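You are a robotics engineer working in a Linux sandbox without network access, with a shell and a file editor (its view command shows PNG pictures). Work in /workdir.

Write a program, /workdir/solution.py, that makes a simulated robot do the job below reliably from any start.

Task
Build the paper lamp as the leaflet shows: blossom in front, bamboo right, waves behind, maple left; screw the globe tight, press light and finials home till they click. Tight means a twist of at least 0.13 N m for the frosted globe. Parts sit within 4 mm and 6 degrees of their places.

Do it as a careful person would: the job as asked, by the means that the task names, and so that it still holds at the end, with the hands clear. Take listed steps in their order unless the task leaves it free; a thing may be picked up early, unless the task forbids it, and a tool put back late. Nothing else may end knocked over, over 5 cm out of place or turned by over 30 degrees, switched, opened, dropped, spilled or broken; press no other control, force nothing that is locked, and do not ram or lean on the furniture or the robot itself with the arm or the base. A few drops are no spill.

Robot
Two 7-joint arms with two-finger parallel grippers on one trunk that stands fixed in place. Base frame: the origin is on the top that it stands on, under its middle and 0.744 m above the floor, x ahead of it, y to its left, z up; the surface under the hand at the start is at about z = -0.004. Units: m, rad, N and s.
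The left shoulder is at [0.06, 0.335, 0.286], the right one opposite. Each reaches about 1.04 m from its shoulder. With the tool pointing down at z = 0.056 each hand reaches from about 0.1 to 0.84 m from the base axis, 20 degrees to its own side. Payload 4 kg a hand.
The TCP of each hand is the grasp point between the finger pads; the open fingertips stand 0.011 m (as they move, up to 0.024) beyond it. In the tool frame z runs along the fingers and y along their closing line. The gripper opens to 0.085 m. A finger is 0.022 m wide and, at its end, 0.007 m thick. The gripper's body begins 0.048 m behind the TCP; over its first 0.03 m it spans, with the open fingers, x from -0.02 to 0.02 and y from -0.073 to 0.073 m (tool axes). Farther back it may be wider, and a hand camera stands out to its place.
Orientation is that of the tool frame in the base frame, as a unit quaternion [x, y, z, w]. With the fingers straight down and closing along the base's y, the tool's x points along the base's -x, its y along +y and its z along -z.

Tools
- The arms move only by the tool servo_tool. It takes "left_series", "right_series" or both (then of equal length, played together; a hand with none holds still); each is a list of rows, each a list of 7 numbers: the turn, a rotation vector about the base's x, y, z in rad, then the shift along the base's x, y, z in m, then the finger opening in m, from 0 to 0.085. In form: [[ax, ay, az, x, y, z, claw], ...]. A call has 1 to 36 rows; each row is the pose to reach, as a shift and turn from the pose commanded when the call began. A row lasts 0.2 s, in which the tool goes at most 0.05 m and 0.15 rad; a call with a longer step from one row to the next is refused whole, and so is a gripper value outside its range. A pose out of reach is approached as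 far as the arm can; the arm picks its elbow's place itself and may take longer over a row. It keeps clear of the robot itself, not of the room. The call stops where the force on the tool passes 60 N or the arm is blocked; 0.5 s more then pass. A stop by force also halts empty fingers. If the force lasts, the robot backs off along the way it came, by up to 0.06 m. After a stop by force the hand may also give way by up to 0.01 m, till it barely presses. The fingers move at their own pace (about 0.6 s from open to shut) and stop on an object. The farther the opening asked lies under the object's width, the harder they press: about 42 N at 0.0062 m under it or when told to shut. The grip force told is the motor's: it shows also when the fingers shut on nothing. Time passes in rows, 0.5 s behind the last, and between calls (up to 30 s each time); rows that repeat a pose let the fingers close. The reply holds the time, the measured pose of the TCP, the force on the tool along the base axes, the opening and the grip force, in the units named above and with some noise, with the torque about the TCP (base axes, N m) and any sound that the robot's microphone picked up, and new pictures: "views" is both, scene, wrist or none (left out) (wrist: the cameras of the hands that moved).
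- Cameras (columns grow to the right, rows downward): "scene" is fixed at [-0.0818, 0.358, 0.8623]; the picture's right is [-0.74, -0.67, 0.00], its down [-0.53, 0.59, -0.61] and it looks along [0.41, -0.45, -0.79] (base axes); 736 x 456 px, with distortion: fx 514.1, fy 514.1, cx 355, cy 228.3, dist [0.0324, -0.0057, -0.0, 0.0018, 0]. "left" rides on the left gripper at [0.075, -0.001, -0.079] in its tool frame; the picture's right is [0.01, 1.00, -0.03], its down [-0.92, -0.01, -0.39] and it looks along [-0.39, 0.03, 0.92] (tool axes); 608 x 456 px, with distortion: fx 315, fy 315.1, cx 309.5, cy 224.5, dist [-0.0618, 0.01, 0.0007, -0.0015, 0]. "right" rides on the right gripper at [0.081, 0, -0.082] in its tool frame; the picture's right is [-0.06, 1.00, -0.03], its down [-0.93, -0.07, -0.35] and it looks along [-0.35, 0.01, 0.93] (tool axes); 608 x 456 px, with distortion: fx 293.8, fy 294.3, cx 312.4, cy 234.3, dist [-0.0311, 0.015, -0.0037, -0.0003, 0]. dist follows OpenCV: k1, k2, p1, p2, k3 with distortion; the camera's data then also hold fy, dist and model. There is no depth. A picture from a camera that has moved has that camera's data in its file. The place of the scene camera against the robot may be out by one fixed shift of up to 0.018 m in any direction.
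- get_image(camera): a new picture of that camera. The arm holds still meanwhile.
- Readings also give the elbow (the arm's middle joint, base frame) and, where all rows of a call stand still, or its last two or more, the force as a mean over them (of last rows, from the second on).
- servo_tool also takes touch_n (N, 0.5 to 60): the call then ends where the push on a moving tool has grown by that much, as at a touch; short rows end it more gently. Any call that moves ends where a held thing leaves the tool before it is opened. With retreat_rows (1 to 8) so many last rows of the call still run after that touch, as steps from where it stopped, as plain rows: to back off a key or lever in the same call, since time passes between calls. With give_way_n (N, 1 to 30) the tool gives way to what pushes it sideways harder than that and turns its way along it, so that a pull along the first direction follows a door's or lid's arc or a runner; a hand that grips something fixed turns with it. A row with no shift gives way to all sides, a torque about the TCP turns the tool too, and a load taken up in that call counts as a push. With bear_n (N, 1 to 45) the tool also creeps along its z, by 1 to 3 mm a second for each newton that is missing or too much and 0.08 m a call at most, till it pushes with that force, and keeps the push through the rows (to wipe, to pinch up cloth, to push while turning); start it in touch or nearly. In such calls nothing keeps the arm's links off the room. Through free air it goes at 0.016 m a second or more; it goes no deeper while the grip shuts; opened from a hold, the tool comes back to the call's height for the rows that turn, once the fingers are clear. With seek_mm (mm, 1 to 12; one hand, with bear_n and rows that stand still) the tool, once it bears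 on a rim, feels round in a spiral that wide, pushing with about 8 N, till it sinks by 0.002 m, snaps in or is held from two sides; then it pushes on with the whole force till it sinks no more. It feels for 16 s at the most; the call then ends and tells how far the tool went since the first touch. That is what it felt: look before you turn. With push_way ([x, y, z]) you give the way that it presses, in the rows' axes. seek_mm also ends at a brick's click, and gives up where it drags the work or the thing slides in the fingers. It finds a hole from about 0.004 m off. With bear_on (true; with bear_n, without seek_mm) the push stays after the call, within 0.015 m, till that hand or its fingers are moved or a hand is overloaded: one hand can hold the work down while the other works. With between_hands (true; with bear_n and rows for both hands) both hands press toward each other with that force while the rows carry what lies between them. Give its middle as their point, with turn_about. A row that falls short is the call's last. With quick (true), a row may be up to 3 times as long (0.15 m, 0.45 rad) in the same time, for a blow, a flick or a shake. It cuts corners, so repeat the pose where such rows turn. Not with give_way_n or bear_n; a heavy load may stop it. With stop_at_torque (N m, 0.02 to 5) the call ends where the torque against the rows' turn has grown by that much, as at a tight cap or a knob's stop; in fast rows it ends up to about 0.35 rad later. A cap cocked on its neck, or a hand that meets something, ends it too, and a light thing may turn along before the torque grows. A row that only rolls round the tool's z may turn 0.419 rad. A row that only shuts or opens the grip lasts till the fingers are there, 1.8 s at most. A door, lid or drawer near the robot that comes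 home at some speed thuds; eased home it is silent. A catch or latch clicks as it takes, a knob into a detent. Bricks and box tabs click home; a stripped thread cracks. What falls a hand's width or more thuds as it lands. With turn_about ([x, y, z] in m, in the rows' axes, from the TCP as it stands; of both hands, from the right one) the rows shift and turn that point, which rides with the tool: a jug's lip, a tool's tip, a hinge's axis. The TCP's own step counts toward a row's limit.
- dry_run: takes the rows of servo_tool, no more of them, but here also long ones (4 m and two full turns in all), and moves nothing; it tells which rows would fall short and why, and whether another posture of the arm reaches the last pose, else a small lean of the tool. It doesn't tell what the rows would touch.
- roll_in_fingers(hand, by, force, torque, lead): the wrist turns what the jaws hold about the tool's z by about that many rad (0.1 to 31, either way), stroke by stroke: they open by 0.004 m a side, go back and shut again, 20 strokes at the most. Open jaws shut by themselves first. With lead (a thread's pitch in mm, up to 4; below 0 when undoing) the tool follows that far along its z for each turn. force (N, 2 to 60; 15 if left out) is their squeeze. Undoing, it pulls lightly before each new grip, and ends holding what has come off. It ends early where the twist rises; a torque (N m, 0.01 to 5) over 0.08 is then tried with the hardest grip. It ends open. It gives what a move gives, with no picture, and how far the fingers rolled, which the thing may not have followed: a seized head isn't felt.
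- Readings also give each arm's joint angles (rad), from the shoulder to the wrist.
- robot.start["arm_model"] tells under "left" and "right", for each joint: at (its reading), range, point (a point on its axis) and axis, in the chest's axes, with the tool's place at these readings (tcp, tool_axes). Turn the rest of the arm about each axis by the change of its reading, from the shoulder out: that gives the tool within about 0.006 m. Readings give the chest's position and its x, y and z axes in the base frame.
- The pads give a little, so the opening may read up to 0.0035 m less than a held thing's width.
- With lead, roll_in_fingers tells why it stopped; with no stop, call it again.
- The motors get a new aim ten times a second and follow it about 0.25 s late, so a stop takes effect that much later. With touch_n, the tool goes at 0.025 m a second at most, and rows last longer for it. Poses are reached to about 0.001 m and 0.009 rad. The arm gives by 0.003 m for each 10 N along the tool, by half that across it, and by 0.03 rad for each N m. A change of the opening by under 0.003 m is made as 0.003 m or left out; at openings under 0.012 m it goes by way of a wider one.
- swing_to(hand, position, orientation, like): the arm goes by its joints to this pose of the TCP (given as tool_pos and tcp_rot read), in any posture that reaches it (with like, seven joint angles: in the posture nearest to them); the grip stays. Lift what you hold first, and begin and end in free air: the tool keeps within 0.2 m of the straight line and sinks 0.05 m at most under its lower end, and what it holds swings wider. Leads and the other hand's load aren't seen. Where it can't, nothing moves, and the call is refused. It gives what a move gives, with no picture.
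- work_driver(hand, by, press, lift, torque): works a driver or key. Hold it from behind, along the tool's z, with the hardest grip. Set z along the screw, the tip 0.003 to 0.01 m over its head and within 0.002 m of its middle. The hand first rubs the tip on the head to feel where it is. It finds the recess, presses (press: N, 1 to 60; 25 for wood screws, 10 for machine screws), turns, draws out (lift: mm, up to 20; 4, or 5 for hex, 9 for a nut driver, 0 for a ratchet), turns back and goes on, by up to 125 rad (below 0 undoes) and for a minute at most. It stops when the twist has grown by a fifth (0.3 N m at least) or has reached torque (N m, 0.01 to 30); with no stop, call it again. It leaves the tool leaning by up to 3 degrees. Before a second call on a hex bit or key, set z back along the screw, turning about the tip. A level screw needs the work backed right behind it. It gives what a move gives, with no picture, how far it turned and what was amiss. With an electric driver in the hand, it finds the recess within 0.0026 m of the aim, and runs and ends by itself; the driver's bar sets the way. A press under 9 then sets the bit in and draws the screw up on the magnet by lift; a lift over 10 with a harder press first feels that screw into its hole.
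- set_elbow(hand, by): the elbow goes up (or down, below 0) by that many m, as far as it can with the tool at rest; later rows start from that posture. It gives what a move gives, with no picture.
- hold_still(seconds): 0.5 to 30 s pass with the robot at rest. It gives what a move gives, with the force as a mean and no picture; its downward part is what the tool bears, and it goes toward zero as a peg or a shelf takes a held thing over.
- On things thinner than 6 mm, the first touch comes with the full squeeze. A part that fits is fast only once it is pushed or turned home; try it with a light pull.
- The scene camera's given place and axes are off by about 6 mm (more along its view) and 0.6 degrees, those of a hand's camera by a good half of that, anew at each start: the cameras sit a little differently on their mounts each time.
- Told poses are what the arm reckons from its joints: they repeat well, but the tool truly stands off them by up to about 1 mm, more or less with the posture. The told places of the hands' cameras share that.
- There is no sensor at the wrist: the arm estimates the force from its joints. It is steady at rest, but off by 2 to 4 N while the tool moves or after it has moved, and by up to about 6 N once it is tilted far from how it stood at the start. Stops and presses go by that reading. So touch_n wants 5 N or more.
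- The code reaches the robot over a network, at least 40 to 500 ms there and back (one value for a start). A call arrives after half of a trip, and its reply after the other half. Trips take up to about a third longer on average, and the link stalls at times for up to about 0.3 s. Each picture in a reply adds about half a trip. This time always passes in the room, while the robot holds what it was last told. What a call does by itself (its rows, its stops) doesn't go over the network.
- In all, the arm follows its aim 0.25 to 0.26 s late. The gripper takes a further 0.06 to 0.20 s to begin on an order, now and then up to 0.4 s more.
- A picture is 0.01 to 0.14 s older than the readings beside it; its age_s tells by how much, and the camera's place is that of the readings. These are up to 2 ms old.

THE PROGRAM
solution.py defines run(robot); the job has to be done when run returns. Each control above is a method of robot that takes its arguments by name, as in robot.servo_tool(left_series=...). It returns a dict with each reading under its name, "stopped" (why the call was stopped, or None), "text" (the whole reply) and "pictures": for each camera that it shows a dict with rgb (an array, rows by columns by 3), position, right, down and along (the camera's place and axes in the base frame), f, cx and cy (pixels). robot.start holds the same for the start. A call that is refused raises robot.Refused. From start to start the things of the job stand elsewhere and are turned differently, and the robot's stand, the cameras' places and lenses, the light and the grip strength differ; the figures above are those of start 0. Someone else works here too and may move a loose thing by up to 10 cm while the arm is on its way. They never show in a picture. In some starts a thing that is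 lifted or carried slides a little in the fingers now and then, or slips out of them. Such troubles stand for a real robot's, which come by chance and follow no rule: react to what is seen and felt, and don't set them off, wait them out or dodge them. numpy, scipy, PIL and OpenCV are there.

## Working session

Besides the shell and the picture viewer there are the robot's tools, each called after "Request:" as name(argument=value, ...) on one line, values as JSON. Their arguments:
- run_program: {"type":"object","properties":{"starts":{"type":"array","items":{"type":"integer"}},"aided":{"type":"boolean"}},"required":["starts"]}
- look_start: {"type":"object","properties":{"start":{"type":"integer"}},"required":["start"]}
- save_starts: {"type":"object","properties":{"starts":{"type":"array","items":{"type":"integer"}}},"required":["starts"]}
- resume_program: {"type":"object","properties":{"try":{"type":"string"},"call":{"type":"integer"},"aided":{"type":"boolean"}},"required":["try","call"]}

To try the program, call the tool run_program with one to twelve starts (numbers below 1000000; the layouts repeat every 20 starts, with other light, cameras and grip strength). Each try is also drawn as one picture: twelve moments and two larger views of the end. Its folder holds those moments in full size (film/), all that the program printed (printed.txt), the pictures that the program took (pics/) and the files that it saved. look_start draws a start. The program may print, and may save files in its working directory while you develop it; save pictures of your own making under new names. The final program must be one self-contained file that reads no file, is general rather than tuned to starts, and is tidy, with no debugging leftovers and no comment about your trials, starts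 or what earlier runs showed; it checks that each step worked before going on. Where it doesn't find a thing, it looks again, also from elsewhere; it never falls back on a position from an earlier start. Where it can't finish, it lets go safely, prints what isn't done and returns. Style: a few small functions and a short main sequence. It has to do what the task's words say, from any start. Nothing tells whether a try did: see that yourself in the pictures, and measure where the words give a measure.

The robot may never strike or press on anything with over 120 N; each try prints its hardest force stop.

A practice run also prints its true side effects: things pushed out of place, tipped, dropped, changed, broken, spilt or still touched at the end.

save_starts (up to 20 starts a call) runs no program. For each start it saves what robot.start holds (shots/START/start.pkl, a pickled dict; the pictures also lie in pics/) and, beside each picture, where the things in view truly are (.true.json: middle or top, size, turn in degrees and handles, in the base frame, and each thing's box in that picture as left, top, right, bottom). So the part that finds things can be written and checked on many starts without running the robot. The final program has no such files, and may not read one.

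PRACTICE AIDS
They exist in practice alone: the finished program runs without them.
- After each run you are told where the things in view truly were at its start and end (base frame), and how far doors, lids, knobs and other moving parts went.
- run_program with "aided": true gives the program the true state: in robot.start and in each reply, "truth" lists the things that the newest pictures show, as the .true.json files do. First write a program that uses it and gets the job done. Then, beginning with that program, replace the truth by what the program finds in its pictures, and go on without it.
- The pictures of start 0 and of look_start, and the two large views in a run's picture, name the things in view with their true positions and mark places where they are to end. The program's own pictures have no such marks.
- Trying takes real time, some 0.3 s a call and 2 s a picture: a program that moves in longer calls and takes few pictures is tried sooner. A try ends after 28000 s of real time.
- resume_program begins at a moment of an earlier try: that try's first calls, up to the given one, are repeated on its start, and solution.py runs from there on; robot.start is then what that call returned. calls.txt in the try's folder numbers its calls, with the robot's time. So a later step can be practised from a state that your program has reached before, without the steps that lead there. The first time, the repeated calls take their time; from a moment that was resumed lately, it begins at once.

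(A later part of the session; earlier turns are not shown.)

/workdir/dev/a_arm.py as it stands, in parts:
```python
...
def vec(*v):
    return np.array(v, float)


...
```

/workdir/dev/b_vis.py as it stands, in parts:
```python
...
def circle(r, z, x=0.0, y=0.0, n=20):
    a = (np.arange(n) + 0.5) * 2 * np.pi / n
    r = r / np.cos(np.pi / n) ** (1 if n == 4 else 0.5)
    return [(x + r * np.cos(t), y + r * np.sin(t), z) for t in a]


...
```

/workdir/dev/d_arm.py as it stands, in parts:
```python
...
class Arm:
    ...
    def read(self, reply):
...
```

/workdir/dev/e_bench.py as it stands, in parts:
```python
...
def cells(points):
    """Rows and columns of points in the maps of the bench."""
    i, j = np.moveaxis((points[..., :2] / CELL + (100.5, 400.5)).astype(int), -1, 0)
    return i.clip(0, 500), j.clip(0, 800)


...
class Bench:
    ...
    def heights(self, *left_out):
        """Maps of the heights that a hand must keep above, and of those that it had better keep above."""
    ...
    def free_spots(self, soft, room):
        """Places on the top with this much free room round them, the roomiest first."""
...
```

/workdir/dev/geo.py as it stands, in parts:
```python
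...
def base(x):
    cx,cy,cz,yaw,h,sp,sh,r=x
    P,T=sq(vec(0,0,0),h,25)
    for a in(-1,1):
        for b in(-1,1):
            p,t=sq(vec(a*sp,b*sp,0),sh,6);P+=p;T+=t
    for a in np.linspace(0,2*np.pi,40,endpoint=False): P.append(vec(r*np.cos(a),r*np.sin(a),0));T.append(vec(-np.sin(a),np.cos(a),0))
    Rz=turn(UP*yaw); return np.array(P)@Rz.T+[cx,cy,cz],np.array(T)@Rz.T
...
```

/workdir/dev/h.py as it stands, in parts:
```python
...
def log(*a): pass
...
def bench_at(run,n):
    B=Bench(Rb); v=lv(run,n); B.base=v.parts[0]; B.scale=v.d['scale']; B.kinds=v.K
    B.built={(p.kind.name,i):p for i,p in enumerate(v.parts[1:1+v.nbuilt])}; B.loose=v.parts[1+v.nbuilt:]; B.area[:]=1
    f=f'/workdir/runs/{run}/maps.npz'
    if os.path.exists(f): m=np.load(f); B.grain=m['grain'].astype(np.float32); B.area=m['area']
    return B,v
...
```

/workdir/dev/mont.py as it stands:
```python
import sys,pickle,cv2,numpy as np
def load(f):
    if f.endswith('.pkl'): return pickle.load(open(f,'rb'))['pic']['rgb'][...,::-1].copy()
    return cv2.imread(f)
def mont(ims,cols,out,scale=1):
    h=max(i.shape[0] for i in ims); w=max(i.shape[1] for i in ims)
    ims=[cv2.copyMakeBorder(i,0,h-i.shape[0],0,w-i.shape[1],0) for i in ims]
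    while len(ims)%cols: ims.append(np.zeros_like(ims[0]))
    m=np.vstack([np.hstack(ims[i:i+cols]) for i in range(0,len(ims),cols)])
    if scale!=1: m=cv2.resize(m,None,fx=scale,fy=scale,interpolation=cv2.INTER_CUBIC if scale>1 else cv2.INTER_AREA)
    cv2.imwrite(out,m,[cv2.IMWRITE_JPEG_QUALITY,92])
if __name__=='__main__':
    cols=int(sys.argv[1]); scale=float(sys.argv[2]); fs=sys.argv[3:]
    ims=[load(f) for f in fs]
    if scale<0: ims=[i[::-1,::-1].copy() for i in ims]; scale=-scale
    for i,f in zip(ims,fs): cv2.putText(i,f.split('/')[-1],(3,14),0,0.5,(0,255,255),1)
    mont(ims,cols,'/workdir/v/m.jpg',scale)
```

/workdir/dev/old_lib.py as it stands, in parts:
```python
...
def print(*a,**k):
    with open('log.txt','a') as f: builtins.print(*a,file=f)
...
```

```bash
cd /workdir/dev && cat c_parts.py x_dbg.py res.sh
```

```text
# ---------------------------------------------------------------- the parts

CELL, TRAY = 0.002, 0.006
LYING = turn(Y * np.pi / 2)


# Where each part is gripped (mm): its width there, the height on it, and how far the fingertips may reach past.
GRIPS = {"light": (35.2, 37, [10]), "globe": (33.3, 26, [10]), "post": (17.8, 130, [14, 1]), "slat": (4.5, 27, [7]),
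         "panel": (4.5, 93, [10]), "frame": (13.8, 39, [10]), "finial": (19.8, 10, [7, 4.5, 1.5])}


class Kind:
    """A sort of part; period is the turn that leaves it as it was (0: any), cuts are its telling heights."""

    def __init__(self, name, count, shape, stuff, period, cuts=(0.3, 0.5, 0.7)):
        self.name, self.count, self.shape, self.stuff, self.period, self.cuts = name, count, shape, stuff, period, cuts
        self.middle = UP * shape.size[2] / 2
        width, height, depths = GRIPS.get(name, (0, 0, []))
        self.width, self.grip, self.depths = width * shape.scale / 1000, UP * height * shape.scale / 1000, vec(*depths) / 1000

    def rests(self):
        """The ways it can rest on a floor, with its middle over the origin."""
        step = min(np.pi / 8, 0.007 / self.shape.size[0])
        poses = [Pose(R=turn(UP * yaw)) for yaw in np.arange(0, self.period + 0.01, step)]
        if not self.period:
            lying = Pose((-self.middle[2], 0, self.shape.size[0] / 2), LYING)
            poses += [Pose(R=turn(UP * yaw)) @ lying for yaw in np.arange(16) * np.pi / 8]
        return poses


class Part:
    def __init__(self, kind, pose, score=1.0):
        self.kind, self.shape, self.pose, self.score, self.just_seen = kind, kind.shape, pose, score, False

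    @property
    def middle(self):
        return self.pose(self.kind.middle)

    @property
    def corners(self):
        return self.pose(np.concatenate(self.shape.corners))

    @property
    def upright(self):
        return self.pose.R[2, 2] > 0.9

    def hides(self, eye, points):
        rays = unit(points - eye)
        if length(np.cross(rays, self.middle - eye)).min(initial=1) > length(self.shape.size) / 2:
            return np.zeros(len(points), bool)
        return self.shape.first_hit(self.pose.inv(eye), rays @ self.pose.R) < length(points - eye) - 0.001


def kit_kinds(scale):
    def board(height):
        return Shape(scale, [block((88.6, 4.4, height), 0)], least=4)

    plate = [block(size, 0, *np.multiply(at, side)) for side in (-1, 1)
             for size, at in (((128, 24, 8), (0, 52)), ((24, 128, 8), (52, 0)))]
    handle = [block((110, 14, 14), 32), block((10, 12, 24), 8, -45), block((10, 12, 24), 8, 45)]
    frame = Shape(scale, plate + handle, [circle(3.8, 8, 50 * a, 50 * b, n=12) for a, b in CORNERS])
    light = Shape(scale, [turned((17.2, 0), (18, 1.5), (18, 46)), turned((5, 46), (4.5, 57))], [circle(18, 46)[::-1]])
    globe = Shape(scale, [turned((15, 0), (15, 14)), turned((15, 13.5), (16.8, 18), (16.8, 34), (11, 44), (2, 52))])
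    post = Shape(scale, [block((18, 18, 152), 0), turned((3, 152), (3, 170.5), (2.2, 172))])
    kinds = [Kind("pin", 0, Shape(scale, [turned((3, 0), (3, 18.5), (2.2, 20))]), "brass", 0),
             Kind("holder", 0, Shape(scale, [block((33, 33, 21), 0)]), None, np.pi / 2),
             Kind("base", 0, base_shape(scale), None, np.pi / 2),
             Kind("post", 4, post, "shaded wood", np.pi / 2, (0.3, 0.6, 0.85)),
             Kind("panel", 4, board(101), "pale", np.pi, (0.99,)),
             Kind("frame", 1, frame, "wood", np.pi, (0.1, 0.85)),
             Kind("globe", 1, globe, "white", 0),
             Kind("light", 1, light, "white", 0, (0.5, 0.75, 0.8)),
             Kind("slat", 4, board(32), "red", np.pi, (0.6, 0.9)),
             Kind("finial", 4, Shape(scale, [turned((10, 0), (10, 14.5), (1, 23.5))]), "brass", 0)]
    return {kind.name: kind for kind in kinds}


def fit(part, views, spread, others=(), reaches=(6, 4, 2, 1.5), lowest=-1, riders=()):
    """The part moved to where its outline, and those of its riders, lie on edges; spread limits each shift and turn."""
    pivot, sofar = Pose(part.middle), np.zeros(7)
    for reach in reaches:
        shift, found, count = pivot @ Pose(-part.middle), [], 5
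        for view, piece in itertools.product(views, (part, *riders)):
            pose = shift @ piece.pose
            points, out = piece.shape.outline(pose.inv(view.camera.p))
            points, out = pose(points[points[:, 2] > lowest]), out[points[:, 2] > lowest] @ pose.R.T
            if not len(points):
                continue
            seen = view.shows(points, [other for other in others if other is not piece])
            count += 0.7 * seen.sum() + 0.3 * view.shows(points).sum()
            if seen.any():
                miss, plain, pixel = view.edges(points[seen], out[seen], reach, piece.kind.stuff)
                found.append((twist_rows(pivot, points[seen], out[seen]) / pixel[:, None], miss - sofar[6], plain))
        if not found:
            return Part(part.kind, part.pose, 0)
        rows, miss, plain = map(np.concatenate, zip(*found))
        rows = np.c_[rows, np.ones(len(rows))]
        step = robust_step(rows, miss, plain, np.r_[spread, 0.1], sofar, reach)
        pivot, sofar = pivot.nudged(step), sofar + step
    return Part(part.kind, pivot @ Pose(-part.middle) @ part.pose, np.sum(plain / (1 + (miss - rows @ step)**4)) / count)


def slide(load, views):
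    """How far a load has slid along the pads, by the edges that such a slide moves."""
    way = unit(-views[0].tool.R[2] * (1, 0, 1))
    steps = ground((0, 0.006), (0.004, 0.008), 0.0005, 0).reshape(-1, 3)[:, :2]
    shifts, score = steps @ [np.cross(Y, way), way], 0
    for view in map(View.from_tool, views):
        points, out = load.shape.outline(load.pose.inv(view.camera.p))
        points, out = load.pose(points), out @ load.pose.R.T
        telling = np.flatnonzero((np.abs(out[:, 1]) < 0.7) & view.shows(points))
        for i in telling[::1 + len(telling) // 40]:
            miss, plain, _ = view.edges(points[i] + shifts, out[i], 1.5)
            score = score + plain / (1 + miss**2)
    return shifts[np.argmax(score / (1 + length(steps / (0.006, 0.025))**2))]


def stuff_map(view, kind, others):
    """Where a picture shows the kind's stuff (as a log likelihood), and where it can tell."""
    like, clear = view.likeness(view.image, kind.stuff), view.clear.copy()
    if kind.stuff in BRIGHTER:
        channel, width, rise = BRIGHTER[kind.stuff]
        tone, half = np.log(view.image[..., channel]), int(width / 2 * view.lens["f"] / max(view.camera.p[2] - 0.03, 0.15))
        backdrop = cv2.morphologyEx(tone, cv2.MORPH_CLOSE, np.ones((half | 1,) * 2)) if kind.stuff == "white" else tone
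        backdrop = cv2.morphologyEx(backdrop, cv2.MORPH_OPEN, np.ones((2 * half + 1,) * 2))
        like *= np.clip((tone - backdrop) / rise, 0, 1)
    for other in others:
        for corners in other.shape.corners:
            view.paint(clear, other.pose(corners), 0)
    return np.dstack([clear * np.log(0.1 + 0.9 * like), clear])


def match_maps(kind, views, grid, others):
    """For each way of resting and each place on the floor, how well the kind's cross-sections match all views."""
    seen = [(view, stuff_map(view, kind, others)) for view in views]
    near = ground((0, 0), [length(kind.shape.size[:2 if kind.period else 3]) / 2 + 0.012] * 2, CELL, 0)
    layers, maps = {}, []
    for rest in kind.rests():
        maps.append(0)
        for z in np.round(2 * rest(kind.middle)[2] * vec(*kind.cuts), 4):
            if z not in layers:
                total = sum(sample(image, view.project(grid + UP * z)) for view, image in seen)
                layers[z] = np.exp((total[..., 0] - 0.7) / (total[..., 1] + 0.3))
            gap = kind.shape.gap(rest.inv(near + UP * z))
            inside, around = gap < 0.0005, (gap > 0.002) & (gap < 0.008)
            maps[-1] += cv2.filter2D(layers[z], -1, inside / inside.sum() - around / around.sum()) / len(kind.cuts)
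    return np.array(maps)


def ink(panel, views, others):
    """How the hue of a panel's print differs from its paper, on average."""
    size, total, count = panel.shape.size, np.zeros(2), 20
    points = panel.pose(ground((0, 0.55 * size[2]), size[[0, 2]] * 0.35, 0.003, 0).reshape(-1, 3)[:, [0, 2, 1]])
    for view in views:
        colours = view.colours(points)[view.shows(points, others)]
        if len(colours) > 50 and abs(unit(view.camera.p - panel.middle) @ panel.pose.R[:, 1]) > 0.15:
            tint = hue(colours) - np.median(hue(colours[np.argsort(-colours.sum(1))[:len(colours) // 5]]), 0)
            total, count = total + tint[length(tint) > 0.25].sum(0), count + len(tint)
    return total / count


def marked(part, views, others):
    """How well the marks show that tell a part from its look-alikes: a print, or brass on top or round about."""
    if part.kind.name == "panel":
        return min(1, 0.5 + 8 * length(ink(part, views, others)))
    points = part.pose(np.outer(np.linspace(0.88, 0.97, 4), part.shape.size * UP))
    if part.kind.name == "finial":
        points = part.middle + circle(0.017, 0)
    colours = np.concatenate([view.colours(points)[view.shows(points, others)] for view in views])
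    brass = views[0].likeness(colours, "brass").sum() / (len(colours) + 1)
    weights = {"post": 0.5 + 0.7 * brass, "light": 0.7 + 0.5 * brass, "globe": 1 - brass, "finial": (1 - brass)**2}
    return weights.get(part.kind.name, 1)


def squared(post, views, others):
    """The post turned so that the dark lines of its grooves lie in the middles of its faces."""
    turns = turn(np.outer(np.radians(np.arange(360)), UP))
    across = vec(*itertools.product([9], (-4.5, 0, 4.5), range(35, 140, 13))) * post.shape.scale / 1000
    points, score = post.pose(across @ turns.transpose(0, 2, 1)).reshape(-1, 3), 0
    for view in views:
        tone = np.log(view.colours(points).sum(1)).reshape(360, 3, -1)
        dip = (np.minimum(tone[:, 0], tone[:, 2]) - tone[:, 1]) * view.shows(points, others).reshape(360, 3, -1).all(1)
        facing = turns[:, :, 0] @ unit(post.pose.inv(view.camera.p) * (1, 1, 0))
        score = score + (dip.sum(1) * np.clip(4 * facing - 1, 0, 1)).reshape(4, 90).sum(0)
    return Part(post.kind, post.pose @ Pose(R=turns[np.argmax(score)]))


def settle(part, views, others):
    """Fits a part that rests on the top, perhaps with its foot in a holder."""
    name = part.kind.name
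    height, tilt = 0.002 if name == "finial" else 0.0004, 0.005 if name in ("panel", "finial") else 0.001
    spread, lowest = (0.01, 0.01, height, tilt, tilt), 0.016 if part.upright and name in ("post", "slat", "panel") else -1
    part = fit(part, views, (*spread, 0.3), others, lowest=lowest)
    for _ in range(2 * (name == "post" and part.upright)):
        part = fit(squared(part, views, others), views, (*spread, 0), others, (4, 1.5), lowest)
    part.score *= marked(part, views, others)
    return part


def best_of(parts):
    return max(parts, key=lambda part: part.score)


def polish(part, views, others, floors):
    """Tries a part on floors that much higher or lower, and a post also turned."""
    eye = np.mean([view.camera.p for view in views], 0) - part.middle
    if part.kind.name == "post" and part.upright:
        part = best_of([part, settle(Part(part.kind, part.pose @ Pose(R=turn(UP * 0.8))), views, others)])
    rival = best_of([part] + [settle(Part(part.kind, part.pose + eye * step / eye[2]), views, others) for step in floors])
    return rival if rival.score > (1.6 if part.kind.name in ("slat", "post") else 1.07) * part.score else part


def find(kind, views, grid, others, floors=(-TRAY,), prior=lambda points: 1):
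    """The likeliest part of a kind on the grid's floor, apart from the other parts; prior weighs the places."""
    def nearest_views(point):
        return sorted(views, key=lambda view: length(view.camera.p - point) - view.shows(point[None], others)[0])[:5]

    maps, rests, found = match_maps(kind, views, grid, others), kind.rests(), []
    for _ in range(max(6, len(grid) // 20)):
        spot = grid[np.unravel_index((maps.max(0) * prior(grid)).argmax(), maps.shape[1:])]
        away = length(grid - spot)
        match, spots = maps[:, away < 0.015], grid[away < 0.015]
        maps[:, away < (0.015 if kind.period else 0.6 * kind.shape.size[2])] = -1
        ranks = np.argsort(-match.max(1))[:2]
        if not kind.period:
            best = np.argmax(match[1:].max(1))
            ranks = [0, 1 + best, 1 + (best + 8) % 16]
        for r in ranks:
            found.append(settle(Part(kind, rests[r] + spots[match[r].argmax()]), nearest_views(spot + kind.middle), others))
            found[-1].weight = prior(spot) * np.clip(match.max() / (0.45 if kind.stuff in ("red", "white") else 0.25), 0, 1)
            found[-1].score *= found[-1].weight
        if best_of(found).score > 0.45:
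            break
    best = best_of(found)
    part = polish(settle(best, nearest_views(best.middle), others), nearest_views(best.middle), others, floors)
    return Part(kind, part.pose, part.score * best.weight)


import pickle, time
cv2.setNumThreads(1)
np.set_printoptions(precision=3, suppress=True, linewidth=200)
DBG = dict(time=0, truth=[], n=0, bench=None)
def _f(a):
    if isinstance(a, (float, np.floating)): return f"{a:.3f}"
    if isinstance(a, np.ndarray): return "[" + " ".join(f"{x:.3f}" if np.abs(a).max() < 0.7 else f"{x:.1f}" for x in a.ravel()) + "]"
    return str(a)
def log(*a):
    with open("log.txt", "a") as f: print(f"{DBG['time']:.0f} #{DBG['n']}", *map(_f, a), file=f)
def dbg_read(arm):
    r = arm.reply; DBG["time"] = r["time"]
    extra = [l for l in r["text"].split("\n") if not l.startswith(("left", "right", "chest", "time"))]
    if extra and r["time"] > 0: log("   >", arm.side[0], arm.tool.p, "F", arm.force, "|".join(extra)[:260])
def dbg_err(part):
    T = [t for t in DBG["truth"] if part.kind.name in t["name"]]
    if not T: return "-"
    t = min(T, key=lambda t: length(part.middle - t["centre"]))
    return "err" + _f((part.middle - t["centre"]) * 1000) + (f" tilt{t['tilt']}" if t["tilt"] else "")
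def _look(self):
    r = self.robot.get_image(camera=self.side); pic = r["pictures"][self.side]
    DBG["truth"] = r.get("truth") or []; DBG["n"] += 1; B = DBG["bench"]
    P = lambda p: (p.kind.name, p.pose.p, p.pose.R)
    jpg = cv2.imencode(".jpg", pic["rgb"][..., ::-1], [cv2.IMWRITE_JPEG_QUALITY, 97, cv2.IMWRITE_JPEG_SAMPLING_FACTOR, cv2.IMWRITE_JPEG_SAMPLING_FACTOR_444])[1]
    pickle.dump(dict(pic=dict(pic, rgb=None), jpg=jpg, p=self.tool.p, R=self.tool.R, w=self.width, q=self.q, truth=DBG["truth"], side=self.side,
                     mount=(self.mount.p, self.mount.R), wood=self.wood, scale=B.scale, load=self.load and P(self.load),
                     parts=[P(p) for p in B.others() if p], nbuilt=len(B.built)), open(f"v{DBG['n']}.pkl", "wb"))
    return View(self, pic)
Arm.look = _look
_init = Bench.__init__
def _binit(self, robot): _init(self, robot); DBG["bench"] = self
Bench.__init__ = _binit
def dbg_others(bench, views):
    out = []
    for p in bench.loose:
        o = bench.others(p)
        if views[0].shows(p.pose(p.shape.points[::7]), o).mean() > 0.8: out.append(f"{p.kind.name[:3]}{settle(p, views, o).score / p.score:.1f}")
    log("  others", *out)
def dbg_built(bench, arm, part):
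    v = arm.look(); s = fit(part, [v], (0.002, 0.002, 0.002, 0.01, 0.01, 0.01), bench.others(part))
    log("BUILT", part.kind.name, s.score, (s.middle - part.middle) * 1000, dbg_err(part), "cpu", time.process_time())
def dbg_load(arm, views):
    b = arm.load; vs = [v.from_tool() for v in views]
    n = fit(b, vs, (0.0003, 0.0003, 0.0003, 0.001, 0.001, 0.001), reaches=(3, 2))
    s = fit(b, vs, (0.002, 0.0005, 0.002, 0.005, 0.05, 0.005), reaches=(10, 6, 3, 2))
    log("  load", b.kind.name, n.score, s.score, (s.pose.p - b.pose.p) * 1000, rotvec(s.pose.R @ b.pose.R.T)[1], dbg_err(Part(b.kind, held(arm))), "w", float(arm.width))
def dbg_twist(arm):
    arm.fingers(0); arm.rows([[0, 0, -0.03 * i, 0, 0, 0] for i in range(1, 5)]); a = arm.reply[arm.side + "_moment"][2]
    arm.fingers(arm.width + 0.012); return a - arm.reply[arm.side + "_moment"][2]
def dbg_end(bench):
    for arm in bench.arms:
        if arm not in bench.parked:
            arm.look(); log("END", [(t["name"][-5:], t["centre"], t["tilt"]) for t in DBG["truth"] if t["tilt"] > 4])
def dbg_built(bench, views, part):
    o = bench.others(part)
    s = [fit(Part(part.kind, part.pose + UP * z), views, (0.0005, 0.0005, 0.0005, 0.002, 0.002, 0.002), o, (3, 2)) for z in (0, 0.004, 0.008, 0.02)]
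    log("BUILT", part.kind.name, np.array([x.score for x in s]), (s[0].middle - part.middle) * 1000, dbg_err(part), "cpu", time.process_time())
class Quit(Mishap): pass
def dbg_slip(bench, m):
    if "slipped" in str(m): dbg_end(bench)
class Counting:
    def __init__(s, r): s.r = r
    def __getattr__(s, k):
        if k not in ("start", "Refused"): DBG["calls"] = DBG.get("calls", 0) + 1
        return getattr(s.r, k)
def dbg_state(bench, steps):
    P = lambda p: (p.kind.name, p.pose.p, p.pose.R, p.score, getattr(p, "ink", None))
    log("STATE", len(steps), "call", DBG["calls"])
    pickle.dump(dict(steps=len(steps), scale=bench.scale, base=P(bench.base), loose=[P(p) for p in bench.loose], built={k: P(p) for k, p in bench.built.items()}, holders=[P(p) for p in bench.holders], calls=DBG["calls"], n=DBG["n"],
                     arms=[(a.mount.p, a.mount.R, a.wood, a.opening, a in bench.parked) for a in bench.arms]), open(f"state{len(steps)}.pkl", "wb"))
RESUME = None
def dbg_resume(bench, steps):
    if not RESUME: return
    import base64, io
    d = pickle.loads(base64.b64decode(RESUME[0])); m = np.load(io.BytesIO(base64.b64decode(RESUME[1]))); open("maps.npz", "wb").write(base64.b64decode(RESUME[1]))
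    bench.scale = d["scale"]; bench.kinds = K = kit_kinds(bench.scale); bench.grain = m["grain"].astype(np.float32); bench.area = m["area"]; DBG["calls"] = d["calls"]; DBG["n"] = d["n"]
    def mk(p):
        q = Part(K[p[0]], Pose(p[1], p[2]), p[3]); q.ink = p[4]; return q
    bench.base = mk(d["base"]); bench.holders = [mk(p) for p in d.get("holders", [])]; bench.loose = [mk(p) for p in d["loose"]]; bench.built = {k: mk(p) for k, p in d["built"].items()}
    for a, (p, R, wood, opening, parked) in zip(bench.arms, d["arms"]):
        a.mount, a.wood, a.opening = Pose(p, R), wood, opening
        if parked: bench.parked.append(a)
    del steps[:len(steps) - d["steps"]]; bench.survey = lambda: None
_run = run
def run(robot): _run(Counting(robot))
#!/bin/bash
# res.sh run/start stepsleft [extra.py] : debug build that resumes from that state; prints the call number
d=/workdir/runs/${1/\//_start}
python3 - <<P > /tmp/res.py
import base64,pickle,sys
print("RESUME =",[base64.b64encode(open("$d/"+f,"rb").read()) for f in ("state$2.pkl","maps.npz")])
print("call",pickle.load(open("$d/state$2.pkl","rb"))["calls"],file=sys.stderr)
P
[ -n "$3" ] && cat $3 >> /tmp/res.py
/workdir/dev/build.sh dbg /tmp/res.py
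```

```bash
cd /workdir/dev && cat h.py lg sv.py tt.py | head -170
```

```text
# offline harness
import sys,pickle,glob,os,time
sys.path.insert(0,'/workdir/dev')
for _f in sorted(glob.glob('/workdir/dev/[a-g]_*.py')): exec(compile(open(_f).read(),_f,'exec'))
from mont import mont
np.set_printoptions(precision=2, suppress=True, linewidth=200)
class FakeArm: mount=None; load=None
def load_view(arm,f):
    d=pickle.load(open(f,'rb')); pic=d['pic']; arm.tool=Pose(d['p'],d['R']); arm.width=d['w']
    cam=Pose(pic['position'],Rotation.from_matrix(np.array([pic['right'],pic['down'],pic['along']]).T).as_matrix())
    if arm.mount is None: arm.mount=arm.tool.inv@cam
    v=View(arm,pic); v.truth=d['truth']; v.name=f; v.told=arm.tool.inv@cam; return v
def tr(v,n): return [t for t in v.truth if n in t['name']]
def calibrated(d,side,redo=False):
    arm=FakeArm(); c=f'{d}/{side}_cal.cache'
    if os.path.exists(c) and not redo:
        m,b,s,q=pickle.load(open(c,'rb')); arm.mount=Pose(*m); return arm,Pose(*b),s,q
    vs=[load_view(arm,f) for f in sorted(glob.glob(f'{d}/{side}cal*.pkl')+glob.glob(f'{d}/{side}over.pkl'))]
    t=tr(vs[-1],'lamp base')[0]; mount_from_pads(arm,vs)
    b,s,q=calibrate(arm,vs,Pose([*t['centre'][:2],-0.004],turn(UP*wrap(np.radians(t['yaw']+2),np.pi/2))),t['size'][0]/.138*1.02)
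    pickle.dump(((arm.mount.p,arm.mount.R),(b.p,b.R),s,q),open(c,'wb')); return arm,b,s,q
def overlay(v,items,centre=None,size=0.08,out=400):
    if centre is None: z=1; o=np.zeros(2); im=v.lens['rgb'][...,::-1]
    else:
        h=size/2*v.lens['f']/v.camera.inv(centre)[2]; o=v.project(centre)-h; z=out/2/h
        im=cv2.warpAffine(v.lens['rgb'][...,::-1].copy(),np.c_[np.eye(2)*z,-o*z],(out,out),flags=cv2.INTER_CUBIC)
    im=(255*(im/255.)**.7).astype(np.uint8).copy()
    for sh,pose,*col in items:
        P,_=sh.outline(pose.inv(v.camera.p)); outer=np.ones(len(P),bool)
        if len(P) and hasattr(v,'parts') and not col: P=P[v.shows(pose(P),[q for q in v.parts if q.pose is not pose])]
        for u,k in zip((v.project(pose(P))-o)*z,outer): cv2.circle(im,(int(u[0]*8),int(u[1]*8)),8 if centre is not None else 4,col[0] if col else (0,255,0) if k else (255,255,0),-1,cv2.LINE_AA,3)
    return im
SETS=sorted(glob.glob('/workdir/runs/003*')+glob.glob('/workdir/runs/007*'))
def backproject(v,uv,z):
    P=vec(0.3,0,z); L=v.lens; d=v.camera.R@vec((uv[0]-L['cx'])/L['f'],(uv[1]-L['cy'])/L['f'],1); P=v.camera.p+d*(z-v.camera.p[2])/d[2]
    for _ in range(5):
        u=v.project(P); J=np.c_[v.project(P+X*1e-4)-u,v.project(P+Y*1e-4)-u]/1e-4; P[:2]+=np.linalg.solve(J,np.array(uv)-u)
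    return P
def all_views(d,side):
    arm,b,s,q=calibrated(d,side)
    return arm,b,s,{os.path.basename(f)[1:-4]:load_view(arm,f) for f in sorted(glob.glob(f'{d}/{side}*.pkl'))}
def true_parts(views):
    out=[]
    for v in views:
        for t in v.truth:
            k=[k for k in('base','light','globe','finial','post','slat','panel','frame') if k in t['name']]
            if k and not any(o[0]==k[0] and length(vec(*o[2]['centre'])-t['centre'])<0.005 for o in out):
                out.append((k[0],Pose([*t['centre'][:2],t['foot_top_z'][0]],turn(UP*np.radians(t['yaw']))),t))
    return out
def set_wood(arm,views,b,s):
    P=b(np.array(circle(33,30,n=24))*s/1000); arm.wood=np.median(hue(np.concatenate([v.colours(P)[v.shows(P)] for v in views])),0)
_K={}
def lv(run,n):
    d=pickle.load(open(f'/workdir/runs/{run}/v{n}.pkl','rb')); arm=FakeArm(); arm.tool=Pose(d['p'],d['R']); arm.width=d['w']; arm.mount=Pose(*d['mount']); arm.wood=d['wood']; arm.side=d['side']
    K=None
    if d['scale']: K=_K.get(d['scale']) or _K.setdefault(d['scale'],kit_kinds(d['scale']))
    mk=lambda p: Part(K[p[0]],Pose(p[1],p[2]))
    arm.load=d['load'] and mk(d['load'])
    v=View(arm,dict(d['pic'],rgb=cv2.imdecode(d['jpg'],1)[...,::-1].copy())); v.truth=d['truth']; v.parts=[mk(p) for p in d['parts']]; v.nbuilt=d['nbuilt']; v.K=K; v.d=d
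    return v
def dbg_read(a): pass
def log(*a): pass
class Rb: start=pickle.load(open('/workdir/shots/0/start.pkl','rb'))
def bench_at(run,n):
    B=Bench(Rb); v=lv(run,n); B.base=v.parts[0]; B.scale=v.d['scale']; B.kinds=v.K
    B.built={(p.kind.name,i):p for i,p in enumerate(v.parts[1:1+v.nbuilt])}; B.loose=v.parts[1+v.nbuilt:]; B.area[:]=1
    f=f'/workdir/runs/{run}/maps.npz'
    if os.path.exists(f): m=np.load(f); B.grain=m['grain'].astype(np.float32); B.area=m['area']
    return B,v
def dbg_err(p): return ''
def survey_views(run,side='left'):
    out=[]
    for n in range(1,19):
        if not os.path.exists(f'/workdir/runs/{run}/v{n}.pkl'): break
        v=lv(run,n)
        if any(p.kind.name=='post' for p in v.parts): break
        out.append(v)
    n=len(out)+1; first=lv(run,n); own=next((w for w in (lv(run,k) for k in range(n,n+150) if os.path.exists(f'/workdir/runs/{run}/v{k}.pkl')) if w.arm.side==side),None)
    if own is None: return None,None
    vs=[v for v in out if v.arm.side==side]
    for v in vs: v.arm.mount,v.arm.wood=own.arm.mount,own.arm.wood
    return vs,first
RUNS=[os.path.basename(d) for d in sorted(glob.glob('/workdir/runs/01[78]*')+glob.glob('/workdir/runs/02[1-9]*')) if os.path.exists(d+'/v17.pkl') and os.path.exists(d+'/v1.pkl')]
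#!/bin/bash
# lg run/start [regex]  : compact log
f=/workdir/runs/${1/\//_start}/log.txt
grep -E "${2:-.}" $f | sed -e 's/stopped in row [0-9]* ([a-z]* hand): the force on the tool changed.*/TOUCH/; s/stopped in row [0-9]* ([a-z]* hand): /STOP /; s/the [a-z]* tool went since the first touch/went/; s/; the commanded pose.*//; s/\([[ -]\)0\./\1./g' | cut -c1-190
# sv.py cols out run:n[:size[:what]] ...   what: load | part index | none ; size 0 = whole picture; trailing ! = no overlay
from h import *
cols,out=map(int,sys.argv[1:3]); ims=[]; run=None
for a in sys.argv[3:]:
    bare=a.endswith('!'); p=a.rstrip('!').split(':'); run=p[0].replace('/','_start') or run; v=lv(run,int(p[1])); size=float(p[2]) if len(p)>2 else 0
    items=[] if bare else [(q.shape,q.pose) for q in v.parts]+[(q.shape,q.pose,(255,0,255)) for q in v.load]
    c=None
    if size:
        c=v.tool(UP*0.015)
        if len(p)>3: c=v.parts[int(p[3])].middle if p[3].lstrip('-').isdigit() else vec(*map(float,p[3].split(',')))
    im=overlay(v,items,c,size,out)
    if not size and out!=456: im=cv2.resize(im,(out*4//3,out),interpolation=cv2.INTER_AREA)
    cv2.putText(im,f'{run[9:]}:{p[1]}',(3,12),0,0.4,(0,255,255),1); ims.append(im)
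mont(ims,cols,'/workdir/v/m.jpg')
import sys,pickle,re
run=sys.argv[1].replace('/','_start')
for n in sys.argv[3:]:
    d=pickle.load(open(f'/workdir/runs/{run}/v{n}.pkl','rb'))
    print(n,' '.join(f"{t['name'].split()[-1][:4]}{[round(c*1000) for c in t['centre']]}y{t['yaw']:.0f}"+(f"t{t['tilt']}" if t['tilt'] else '') for t in d['truth'] if re.search(sys.argv[2],t['name'])).replace(', ',','))
```

```bash
cd /workdir/dev && ./lg 022/310 | awk '/STEP/{c++} c>=1' | head -70
```

```text
91 #16 STEP ('light', 0)
91 #16 PLAN light [.215 .243 .025] 144.124 right [1.0 .0 -.0] .000 -> [.370 .038 .024]
112 #16 swing [-.2 -.0 .6 1.5 .0 1.7 2.5] [1.4 .6 .0 1.1 .0 1.5 -2.2]
129 #18 refit light .304 [.114 .179 -.091] .303 [.096 .193 -.168] False err[-.397 -.465 .123] tilt90
132 #19 refit light .320 [.162 .143 -.529] .265 [.1 .2 -.9] False err[-.348 -.500 -.315] tilt90
143 #19 swing [1.3 .8 .0 .7 -.0 1.7 -2.1] [.8 .4 .0 1.3 .0 1.5 1.6]
156 #19 MISHAP the right hand did not get where it should
156 #19 STEP ('light', 0)
159 #19 swing [.7 .4 -.1 1.4 .0 1.3 1.6] [1.3 .8 .0 .7 .0 1.7 -2.1]
173 #20   load light [-.000 .000 .500] err[-.339 -.300 -.311] tilt90
177 #20    > r [.210 .250 .037] F [-.4 -.9 1.4] TOUCH
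182 #20 PLAN light [.216 .244 .025] 149.722 right [1.0 .0 -.0] .000 -> [.370 .038 .024]
185 #22 refit light .296 [-1.4 -1.6 .0] .296 [-1.4 -1.6 .0] False err[-.370 -.061 -.180] tilt90
188 #23 refit light .329 [-1.3 -1.5 -.1] .278 [-1.4 -1.5 -.2] False err[-.324 .049 -.327] tilt90
199 #23 swing [1.3 .8 .0 .7 -.0 1.7 -2.1] [.8 .4 .0 1.3 .0 1.5 1.6]
212 #23 MISHAP the right hand did not get where it should
212 #23 STEP ('light', 0)
215 #23 swing [.8 .4 -.0 1.4 .0 1.4 1.6] [1.3 .7 .0 .7 .0 1.7 -2.1]
229 #24   load light [-.5 .0 1.5] err[-.5 .1 .8] tilt90
233 #24    > r [.209 .249 .038] F [.3 1.4 3.3] TOUCH
237 #24 PLAN light [.215 .243 .025] 154.561 right [1.0 .0 -.0] .000 -> [.370 .038 .024]
241 #26 refit light .291 [-1.9 -2.3 -.0] .302 [-2.0 -2.2 -.1] False err[.056 -.546 .111] tilt90
244 #27 refit light .313 [-1.9 -2.2 -.4] .261 [-2.0 -2.1 -.6] False err[.072 -.442 -.256] tilt90
254 #27 swing [1.3 .7 .0 .7 -.0 1.7 -2.1] [.8 .4 .0 1.3 .0 1.5 1.6]
268 #27 MISHAP the right hand did not get where it should
268 #27 STEP ('light', 0)
271 #27 swing [.7 .4 -.1 1.4 .0 1.3 1.5] [1.3 .7 .0 .7 .0 1.7 -2.1]
285 #28   load light [-.5 .0 1.5] err[.3 -.0 .9] tilt90
289 #28    > r [.206 .247 .038] F [-.2 1.3 1.3] TOUCH
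293 #28 PLAN light [.213 .241 .025] 159.273 right [1.0 .0 -.0] .000 -> [.370 .038 .024]
297 #30 refit light .305 [.426 .152 -.042] .310 [.358 .218 -.201] False err[-.318 -.098 .152] tilt90
300 #31 refit light .221 [.398 .171 -.015] .136 [.361 .225 -.112] False err[30.7 -5.1 .2] tilt90
300 #31 MISHAP the light was not where it had been
300 #31 STEP ('light', 0)
304 #31 swing [1.3 .8 .0 .3 -.0 2.0 -2.1] [-.8 .0 .0 1.5 .0 1.7 2.5]
330 #34 swing [-.4 -.4 -.6 2.2 -.2 1.3 -.3] [.5 -.3 .0 2.2 .0 1.3 -2.3]
338 #35 notice light [.183 .246 .024] False .450 err[-.435 .084 -.500] tilt90
338 #35 MISHAP no hand can get at the light
338 #35 STEP ('light', 0)
338 #35 MISHAP no hand can get at the light
342 #35 swing [.4 -.3 -.0 1.9 -.0 1.6 -2.3] [-.8 .0 .0 1.5 .0 1.7 2.5]
```

```bash
cd /workdir/dev && ./lg 022/304 '#8[5-7] ' | tail -22; echo; ./lg 022/309 '#2[45] ' | tail -22
```

```text
782 #86 refit slat .413 [-.8 .7 -.1] .286 [-.8 .7 -.2] True err[-.8 .2 -1.0]
784 #86 swing [-1.1 .2 .1 2.0 -.2 1.7 2.9] [-.9 .1 .0 2.2 -.4 1.6 2.7]
788 #87 refit slat .479 [-1.1 .8 .0] .388 [-1.1 .7 .1] True err[-1.1 .2 -.9]
799 #87 swing [-1.6 .1 -.7 2.1 -.4 1.7 2.6] [1.0 .7 .0 1.1 .5 2.0 -2.5]
799 #87 REFUSED
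799 #87 swing [-1.6 .1 -.7 2.1 -.4 1.7 2.6] [1.0 .7 .0 1.2 .4 1.9 -2.6]
799 #87 REFUSED
802 #87 swing [-1.8 -.5 -1.5 1.3 -.5 1.9 2.2] [.5 .1 .0 1.3 -.0 1.7 -2.0]
802 #87 REFUSED
807 #87 MISHAP the right hand did not get where it should
807 #87 STEP ('slat', 'maple')
808 #87 swing [-2.3 -.5 -3.1 1.3 .3 1.8 3.1] [-.9 .0 .0 2.1 -.4 1.7 2.7]
808 #87 REFUSED
808 #87 swing [-2.3 -.5 -3.1 1.3 .3 1.8 3.1] [-.9 .1 .0 2.2 -.4 1.5 2.8]
808 #87 REFUSED
809 #87 swing [-2.3 -.5 -3.1 1.3 .3 1.8 3.1] [.5 .1 .0 1.3 -.0 1.7 1.6]
809 #87 REFUSED

158 #24 refit globe .490 [-2.7 -1.2 -.0] .393 [-2.7 -1.2 -.0] False err[-.022 -.595 .328] tilt92
161 #25 refit globe .366 [-2.8 -1.2 .0] .145 [-2.8 -1.1 .0] False err[-.129 -.520 .350] tilt92
173 #25 swing [1.5 .9 .6 .6 -.0 2.1 .9] [1.1 .2 .0 2.1 1.2 1.2 -2.3]
188 #25 MISHAP the right hand did not get where it should
188 #25 STEP ('globe', 0)
191 #25 swing [.3 .5 -1.2 2.1 1.4 1.7 -2.4] [1.3 .9 .0 .7 .3 1.9 .7]
```

```bash
cd /workdir/dev && cat t_plan.py && ./lg 022/310 'notice|base' | head -30 | cut -c1-120; grep -n -i "stop\|fell short\|could not\|blocked" ../runs/022_start310/calls.txt | head; sed -n 1,5p ../runs/022_start310/calls.txt
```

```text
from h import *
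cv2.setNumThreads(1)
seen=set(); R=[]
for r in RUNS[::-1]:
    k=int(r[9:])%20
    if k not in seen: seen.add(k); R.append(r)
for run in sorted(R,key=lambda r:int(r[9:])%20)[int(sys.argv[1])::int(sys.argv[2])] if sys.argv[1].isdigit() else [a.replace('/','_start') for a in sys.argv[1:]]:
    n=next(n for n in range(10,20) if any(p.kind.name=='post' for p in lv(run,n).parts)); B,v=bench_at(run,n); b=B.base.pose
    B.holders=[Part(B.kinds['holder'],p.pose) for p in B.loose if p.kind.name=='post']
    out=run[9:]+('' if B.grain.any() else '(nomap)'); t0=time.time()
    for name,slot,g,_ in leaflet():
        P=[p for p in B.loose if p.kind.name==name]
        if not P: out+=' none'; continue
        p=P[0]; goal=b@Pose(B.mm(*g[:3]),turn(UP*g[3]*np.pi/2))+UP*(0.07 if name=='slat' else 0.004); o=' '+name[:2]+':'
        for i in range(4):
            c,arm,grip,now,then=plan_next(B,p,goal)
            if arm is None: o+=f'XXX{p.middle}'; break
            final=length(then.p-goal.p)<1e-6; o+='E'*int(grip.cost==6)
            o+=f"{arm.side[0]}{np.degrees(np.arccos(min(1,-(now@grip.tool).R[2,2]))):.0f}:{c:.0f}"; p.pose=then
            if final: break
            o+='>'
        if i or c>8: out+=o
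        B.loose.remove(p); p.pose=b@Pose(B.mm(*g[:3]),turn(UP*g[3]*np.pi/2)); B.built[name,slot]=p
    print(out,f'{time.time()-t0:.0f}s',flush=True)
26 #5 base right .848 [.295 -.069 -.000] 1.081 .962
44 #8 notice panel [.413 -.219 .061] True .527 err[-1.2 -.2 .7] tilt1
44 #8 notice panel [.454 -.347 .061] True .628 err[-.424 .245 .615]
44 #8 notice panel [.542 -.320 .061] True .516 err[-.281 .013 .576]
44 #8 notice panel [.503 -.192 .060] True .644 err[-.251 .285 .436]
44 #8 notice slat [.324 -.386 .022] True .684 err[-1.2 -.4 -.8]
44 #8 notice slat [.285 -.258 .023] True .591 err[-1.5 .1 -.4]
44 #8 notice slat [.381 -.369 .022] True .641 err[-.2 .0 -.8]
44 #8 notice slat [.342 -.241 .022] True .645 err[-1.1 .4 -1.1]
79 #13 base left .874 [.295 -.069 -.001] 1.082 .940
91 #16 notice post [.349 .076 .099] True .645 err[.2 -.1 1.1]
91 #16 notice post [.412 .154 .099] True .604 err[.4 -.6 1.3]
91 #16 notice post [.428 .097 .098] True .699 err[-.235 -.171 .400]
91 #16 notice post [.334 .134 .100] True .643 err[-.2 -.5 1.5]
91 #16 notice frame [.344 .248 .030] True .459 err[-.437 -.218 .443]
91 #16 notice globe [.259 .171 .034] True .487 err[-.7 -.4 -.2]
91 #16 notice light [.215 .243 .025] False .305 err[-.511 -.643 .214] tilt90
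91 #16 notice finial [.203 .038 .018] True .482 -
91 #16 notice finial [.251 .078 .018] True .603 -
91 #16 notice finial [.181 .166 .018] True .580 -
91 #16 notice finial [.172 .131 .018] True .532 -
338 #35 notice light [.183 .246 .024] False .450 err[-.435 .084 -.500] tilt90
1 1.4 s servo_tool
2 3.0 s servo_tool
3 6.4 s servo_tool
4 7.6 s servo_tool
5 11.6 s swing_to
```

```bash
cd /workdir/dev && cat > t_maps.py <<'E'
from h import *
ims=[]
for a in sys.argv[1:]:
    run,n=a.split(':'); run=run.replace('/','_start')
    B,v=bench_at(run,int(n))
    hard,soft=B.heights()
    t=B.base.pose.p[2]
    im=np.dstack([np.clip((soft-t)/0.1,0,1)*200+55*(soft>t+0.01),np.clip((hard-t)/0.1,0,1)*155+100*(hard>t+0.001),B.area*60]).astype(np.uint8)
    for s in B.free_spots(soft,0.018): i,j=cells(s); cv2.circle(im,(int(j),int(i)),4,(0,0,255),-1)
    for s in ((0,0,0),(.06,.335,0),(.06,-.335,0)): i,j=cells(vec(*s)); cv2.circle(im,(int(j),int(i)),22,(255,255,255),1)
    im=im[60:440,130:670][::-1,::-1]; ims.append(np.ascontiguousarray(im))
    sc=cv2.imread(sorted(glob.glob(f'/workdir/runs/{run}/film/*'))[0]); ims.append(cv2.resize(sc,(540,380)))
mont(ims,2,'/workdir/v/m.jpg')
E
python3 t_maps.py 022/310:17 022/309:23
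```

```text
(no output)
```

View /workdir/v/m.jpg

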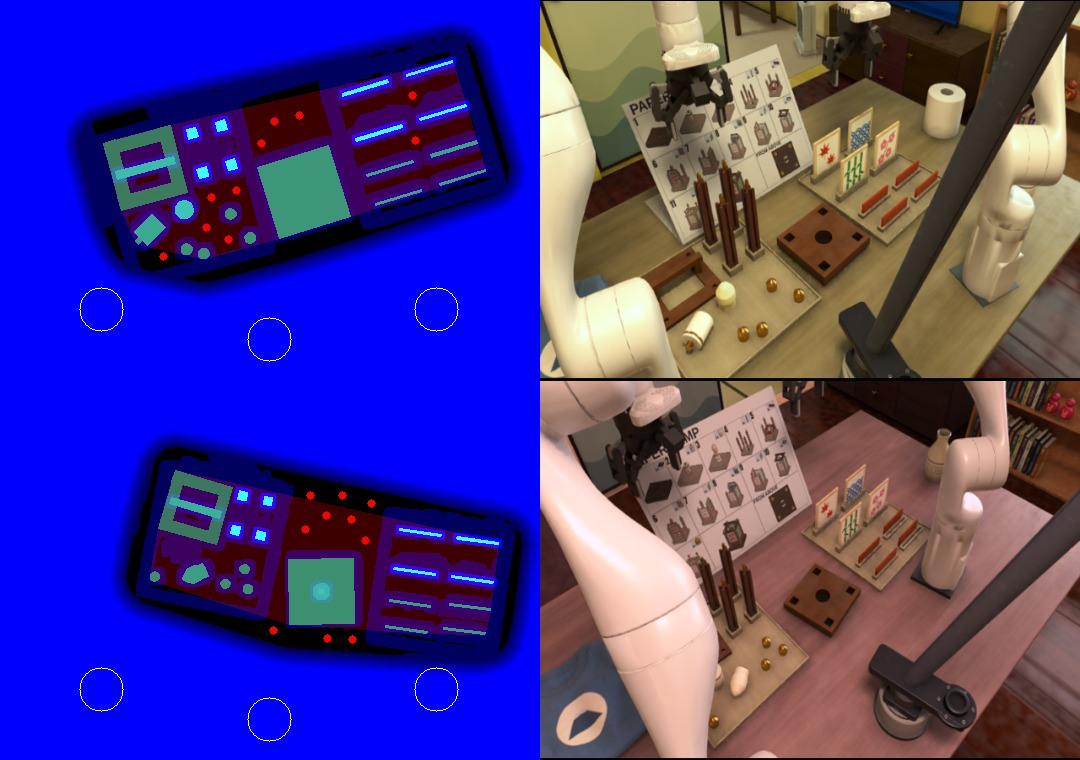

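```bash
cd /workdir/dev
python3 - <<'E'
import glob,re,numpy as np
out=[]
for f in sorted(glob.glob('/workdir/runs/0[12]*/log.txt')):
    L=open(f).read().split('STEP')[0]
    P=[(m[0],np.array(list(map(float,m[1].split())))) for m in re.findall(r'notice (\w+) \[([^\]]*)\]',L)]
    if len(P)<15: continue
    d=lambda c:min(((np.hypot(*(p[:2]-c)),n) for n,p in P))
    out.append((int(f.split('start')[1].split('/')[0]),d((.06,.335)),d((0,0)),d((.06,-.335))))
seen=set()
for s,a,b,c in sorted(out,key=lambda o:(o[0]%20,o[0])):
    if s in seen: continue
    seen.add(s); print(f"{s}:L{a[0]:.2f}{a[1][:2]} P{b[0]:.2f}{b[1][:2]} R{c[0]:.2f}",end=' | ')
E
echo; grep -h PLAN ../runs/02[12]*/log.txt | awk '{print $4, int($8/10)*10}' | sort | uniq -c | awk '{printf "%s:%s=%s ",$2,$3,$1}'; echo; ./lg 022/319 'notice fin|MISHAP' | tail -12; python3 sv.py 2 456 022/319:15 022/319:16
```

```text
0:L0.17fi P0.23fi R0.25 | 300:L0.17fi P0.23fi R0.25 | 1:L0.13fi P0.21fi R0.29 | 301:L0.14fi P0.21fi R0.29 | 2:L0.15fi P0.20fi R0.18 | 302:L0.16fi P0.20fi R0.18 | 3:L0.26fi P0.31fi R0.19 | 303:L0.26fi P0.31fi R0.19 | 4:L0.15fi P0.22fi R0.15 | 104:L0.15fi P0.22fi R0.15 | 304:L0.15fi P0.22fi R0.15 | 5:L0.23fi P0.18fi R0.25 | 305:L0.23fi P0.18fi R0.25 | 6:L0.22fi P0.30sl R0.19 | 206:L0.22fi P0.30sl R0.19 | 7:L0.15fi P0.18fi R0.25 | 307:L0.15fi P0.18fi R0.24 | 8:L0.35fi P0.28fi R0.19 | 208:L0.35li P0.31fi R0.19 | 308:L0.35fi P0.28fi R0.19 | 9:L0.25fi P0.26fi R0.13 | 209:L0.25fi P0.26fi R0.13 | 309:L0.25fi P0.26fi R0.13 | 10:L0.18li P0.21fi R0.24 | 310:L0.18li P0.21fi R0.24 | 11:L0.31fi P0.11fi R0.20 | 211:L0.31fi P0.11fi R0.20 | 212:L0.18fi P0.12fi R0.23 | 213:L0.10fi P0.23sl R0.21 | 214:L0.12fi P0.15fi R0.25 | 215:L0.23fi P0.29fi R0.25 | 216:L0.17fi P0.19fi R0.23 | 217:L0.20fi P0.21fi R0.29 | 218:L0.21li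 P0.18fi R0.29 | 219:L0.14fi P0.18fi R0.25 | 319:L0.07fi P0.18fi R0.25 | 
finial:0=55 finial:10=29 finial:20=2 finial:50=1 finial:60=1 finial:70=1 frame:0=20 frame:10=2 globe:0=22 globe:10=12 globe:130=1 globe:20=10 globe:30=5 globe:40=8 globe:70=1 globe:90=1 light:0=26 light:10=9 light:140=2 light:150=2 light:20=4 light:30=4 light:40=2 light:70=1 panel:0=72 panel:20=2 panel:30=1 panel:40=1 panel:50=1 post:0=86 post:10=2 slat:0=80 slat:10=7 slat:110=1 slat:20=8 slat:30=1 slat:40=8 slat:50=2 slat:60=2 
89 #16 notice finial [.249 .178 .009] True .495 -
89 #16 notice finial [.213 .203 .009] True .529 -
89 #16 notice finial [.163 .070 .004] True .494 -
89 #16 notice finial [.085 .275 .001] True .516 -
729 #80 MISHAP the slat slipped out of the fingers
1487 #169 MISHAP no hand can get at the finial
1487 #169 MISHAP no hand can get at the finial
1487 #169 MISHAP no hand can get at the finial
1487 #169 MISHAP no hand can get at the finial
1487 #169 MISHAP no hand can get at the finial
1487 #169 MISHAP no hand can get at the finial
```

View /workdir/v/m.jpg

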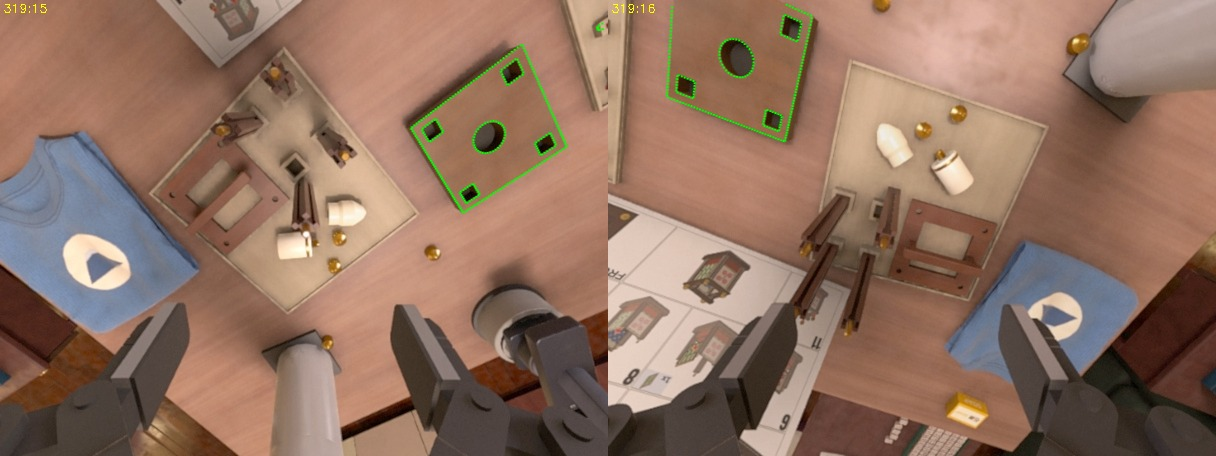

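```bash
cd /workdir/dev; ./lg 022/305 '#(109|11[0-9]) ' | cut -c1-170 | head -48
```

```text
932 #110 refit panel .579 [2.6 .9 -.1] .582 [2.7 .9 -.2] True err[.9 .4 .4]
934 #111 refit panel .569 [2.4 .8 .0] .569 [2.5 .8 -.0] True err[.683 .302 .542]
942 #111    > r [.537 -.350 .134] F [-1.3 -.6 .1] STOP the held thing left the tool
942 #111 MISHAP the panel slipped out of the fingers
942 #112 END []
942 #112 STEP ('panel', 'bamboo')
960 #115 swing [.1 .4 .2 1.4 -.1 1.3 -.7] [-.0 .4 .0 1.4 .0 1.3 -2.3]
967 #116 notice panel [.541 -.349 .052] True .473 err[2.5 .8 -.0] tilt3
967 #116 PLAN panel [.541 -.349 .052] 8.242 right [.0 .0 -1.0] .000 -> [.346 -.147 .061]
969 #116 swing [-.0 .4 .0 1.4 -.0 1.3 -2.3] [-.1 .3 .0 1.5 .0 1.3 1.9]
985 #118 refit panel .388 [.3 -1.1 .1] .398 [.9 -2.6 .3] True err[2.8 -.3 .1] tilt3
988 #119 refit panel .426 [-.1 -1.1 .1] .443 [.5 -2.4 .2] True err[2.4 -.3 .1] tilt3
```

```bash
cd /workdir/dev && ./lg 022/308 '#7[2-9] ' | cut -c1-170 | head -30; python3 sv.py 3 330 022/308:75:0.2:0 022/308:76:0.2:0 022/308:76:0.2:0! 
```

```text
685 #72 refit slat .469 [-4.2 -1.5 .1] .277 [-4.2 -1.5 .1] True err[-.1 -1.2 -.5]
697 #73   base .434 [-.208 .028 .007] err[.457 .450 .014] 16.863
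698 #74   base .437 [.092 -.006 .013] err[.549 .444 .027] 16.767
698 #74   load slat [-1.5 .0 .0] err[.5 -.2 -1.9]
705 #74   board None [-.4 -.6 -20.2]
710 #74   board .101 [.2 .3 -100.7]
715 #76   base .462 [-.001 -.449 .011] err[.547 -.005 .038] 16.739
715 #76 BUILT slat [.100 .084 .076 .095] [.049 .015 -.014] err[.631 -.514 .118] cpu 56.015
715 #76 MISHAP the slat does not show in its place
715 #76 STEP ('slat', 'blossom')
717 #76 swing [-.2 .1 -.7 1.8 .1 1.2 -1.8] [.5 -.1 .0 2.0 .0 1.2 2.4]
```

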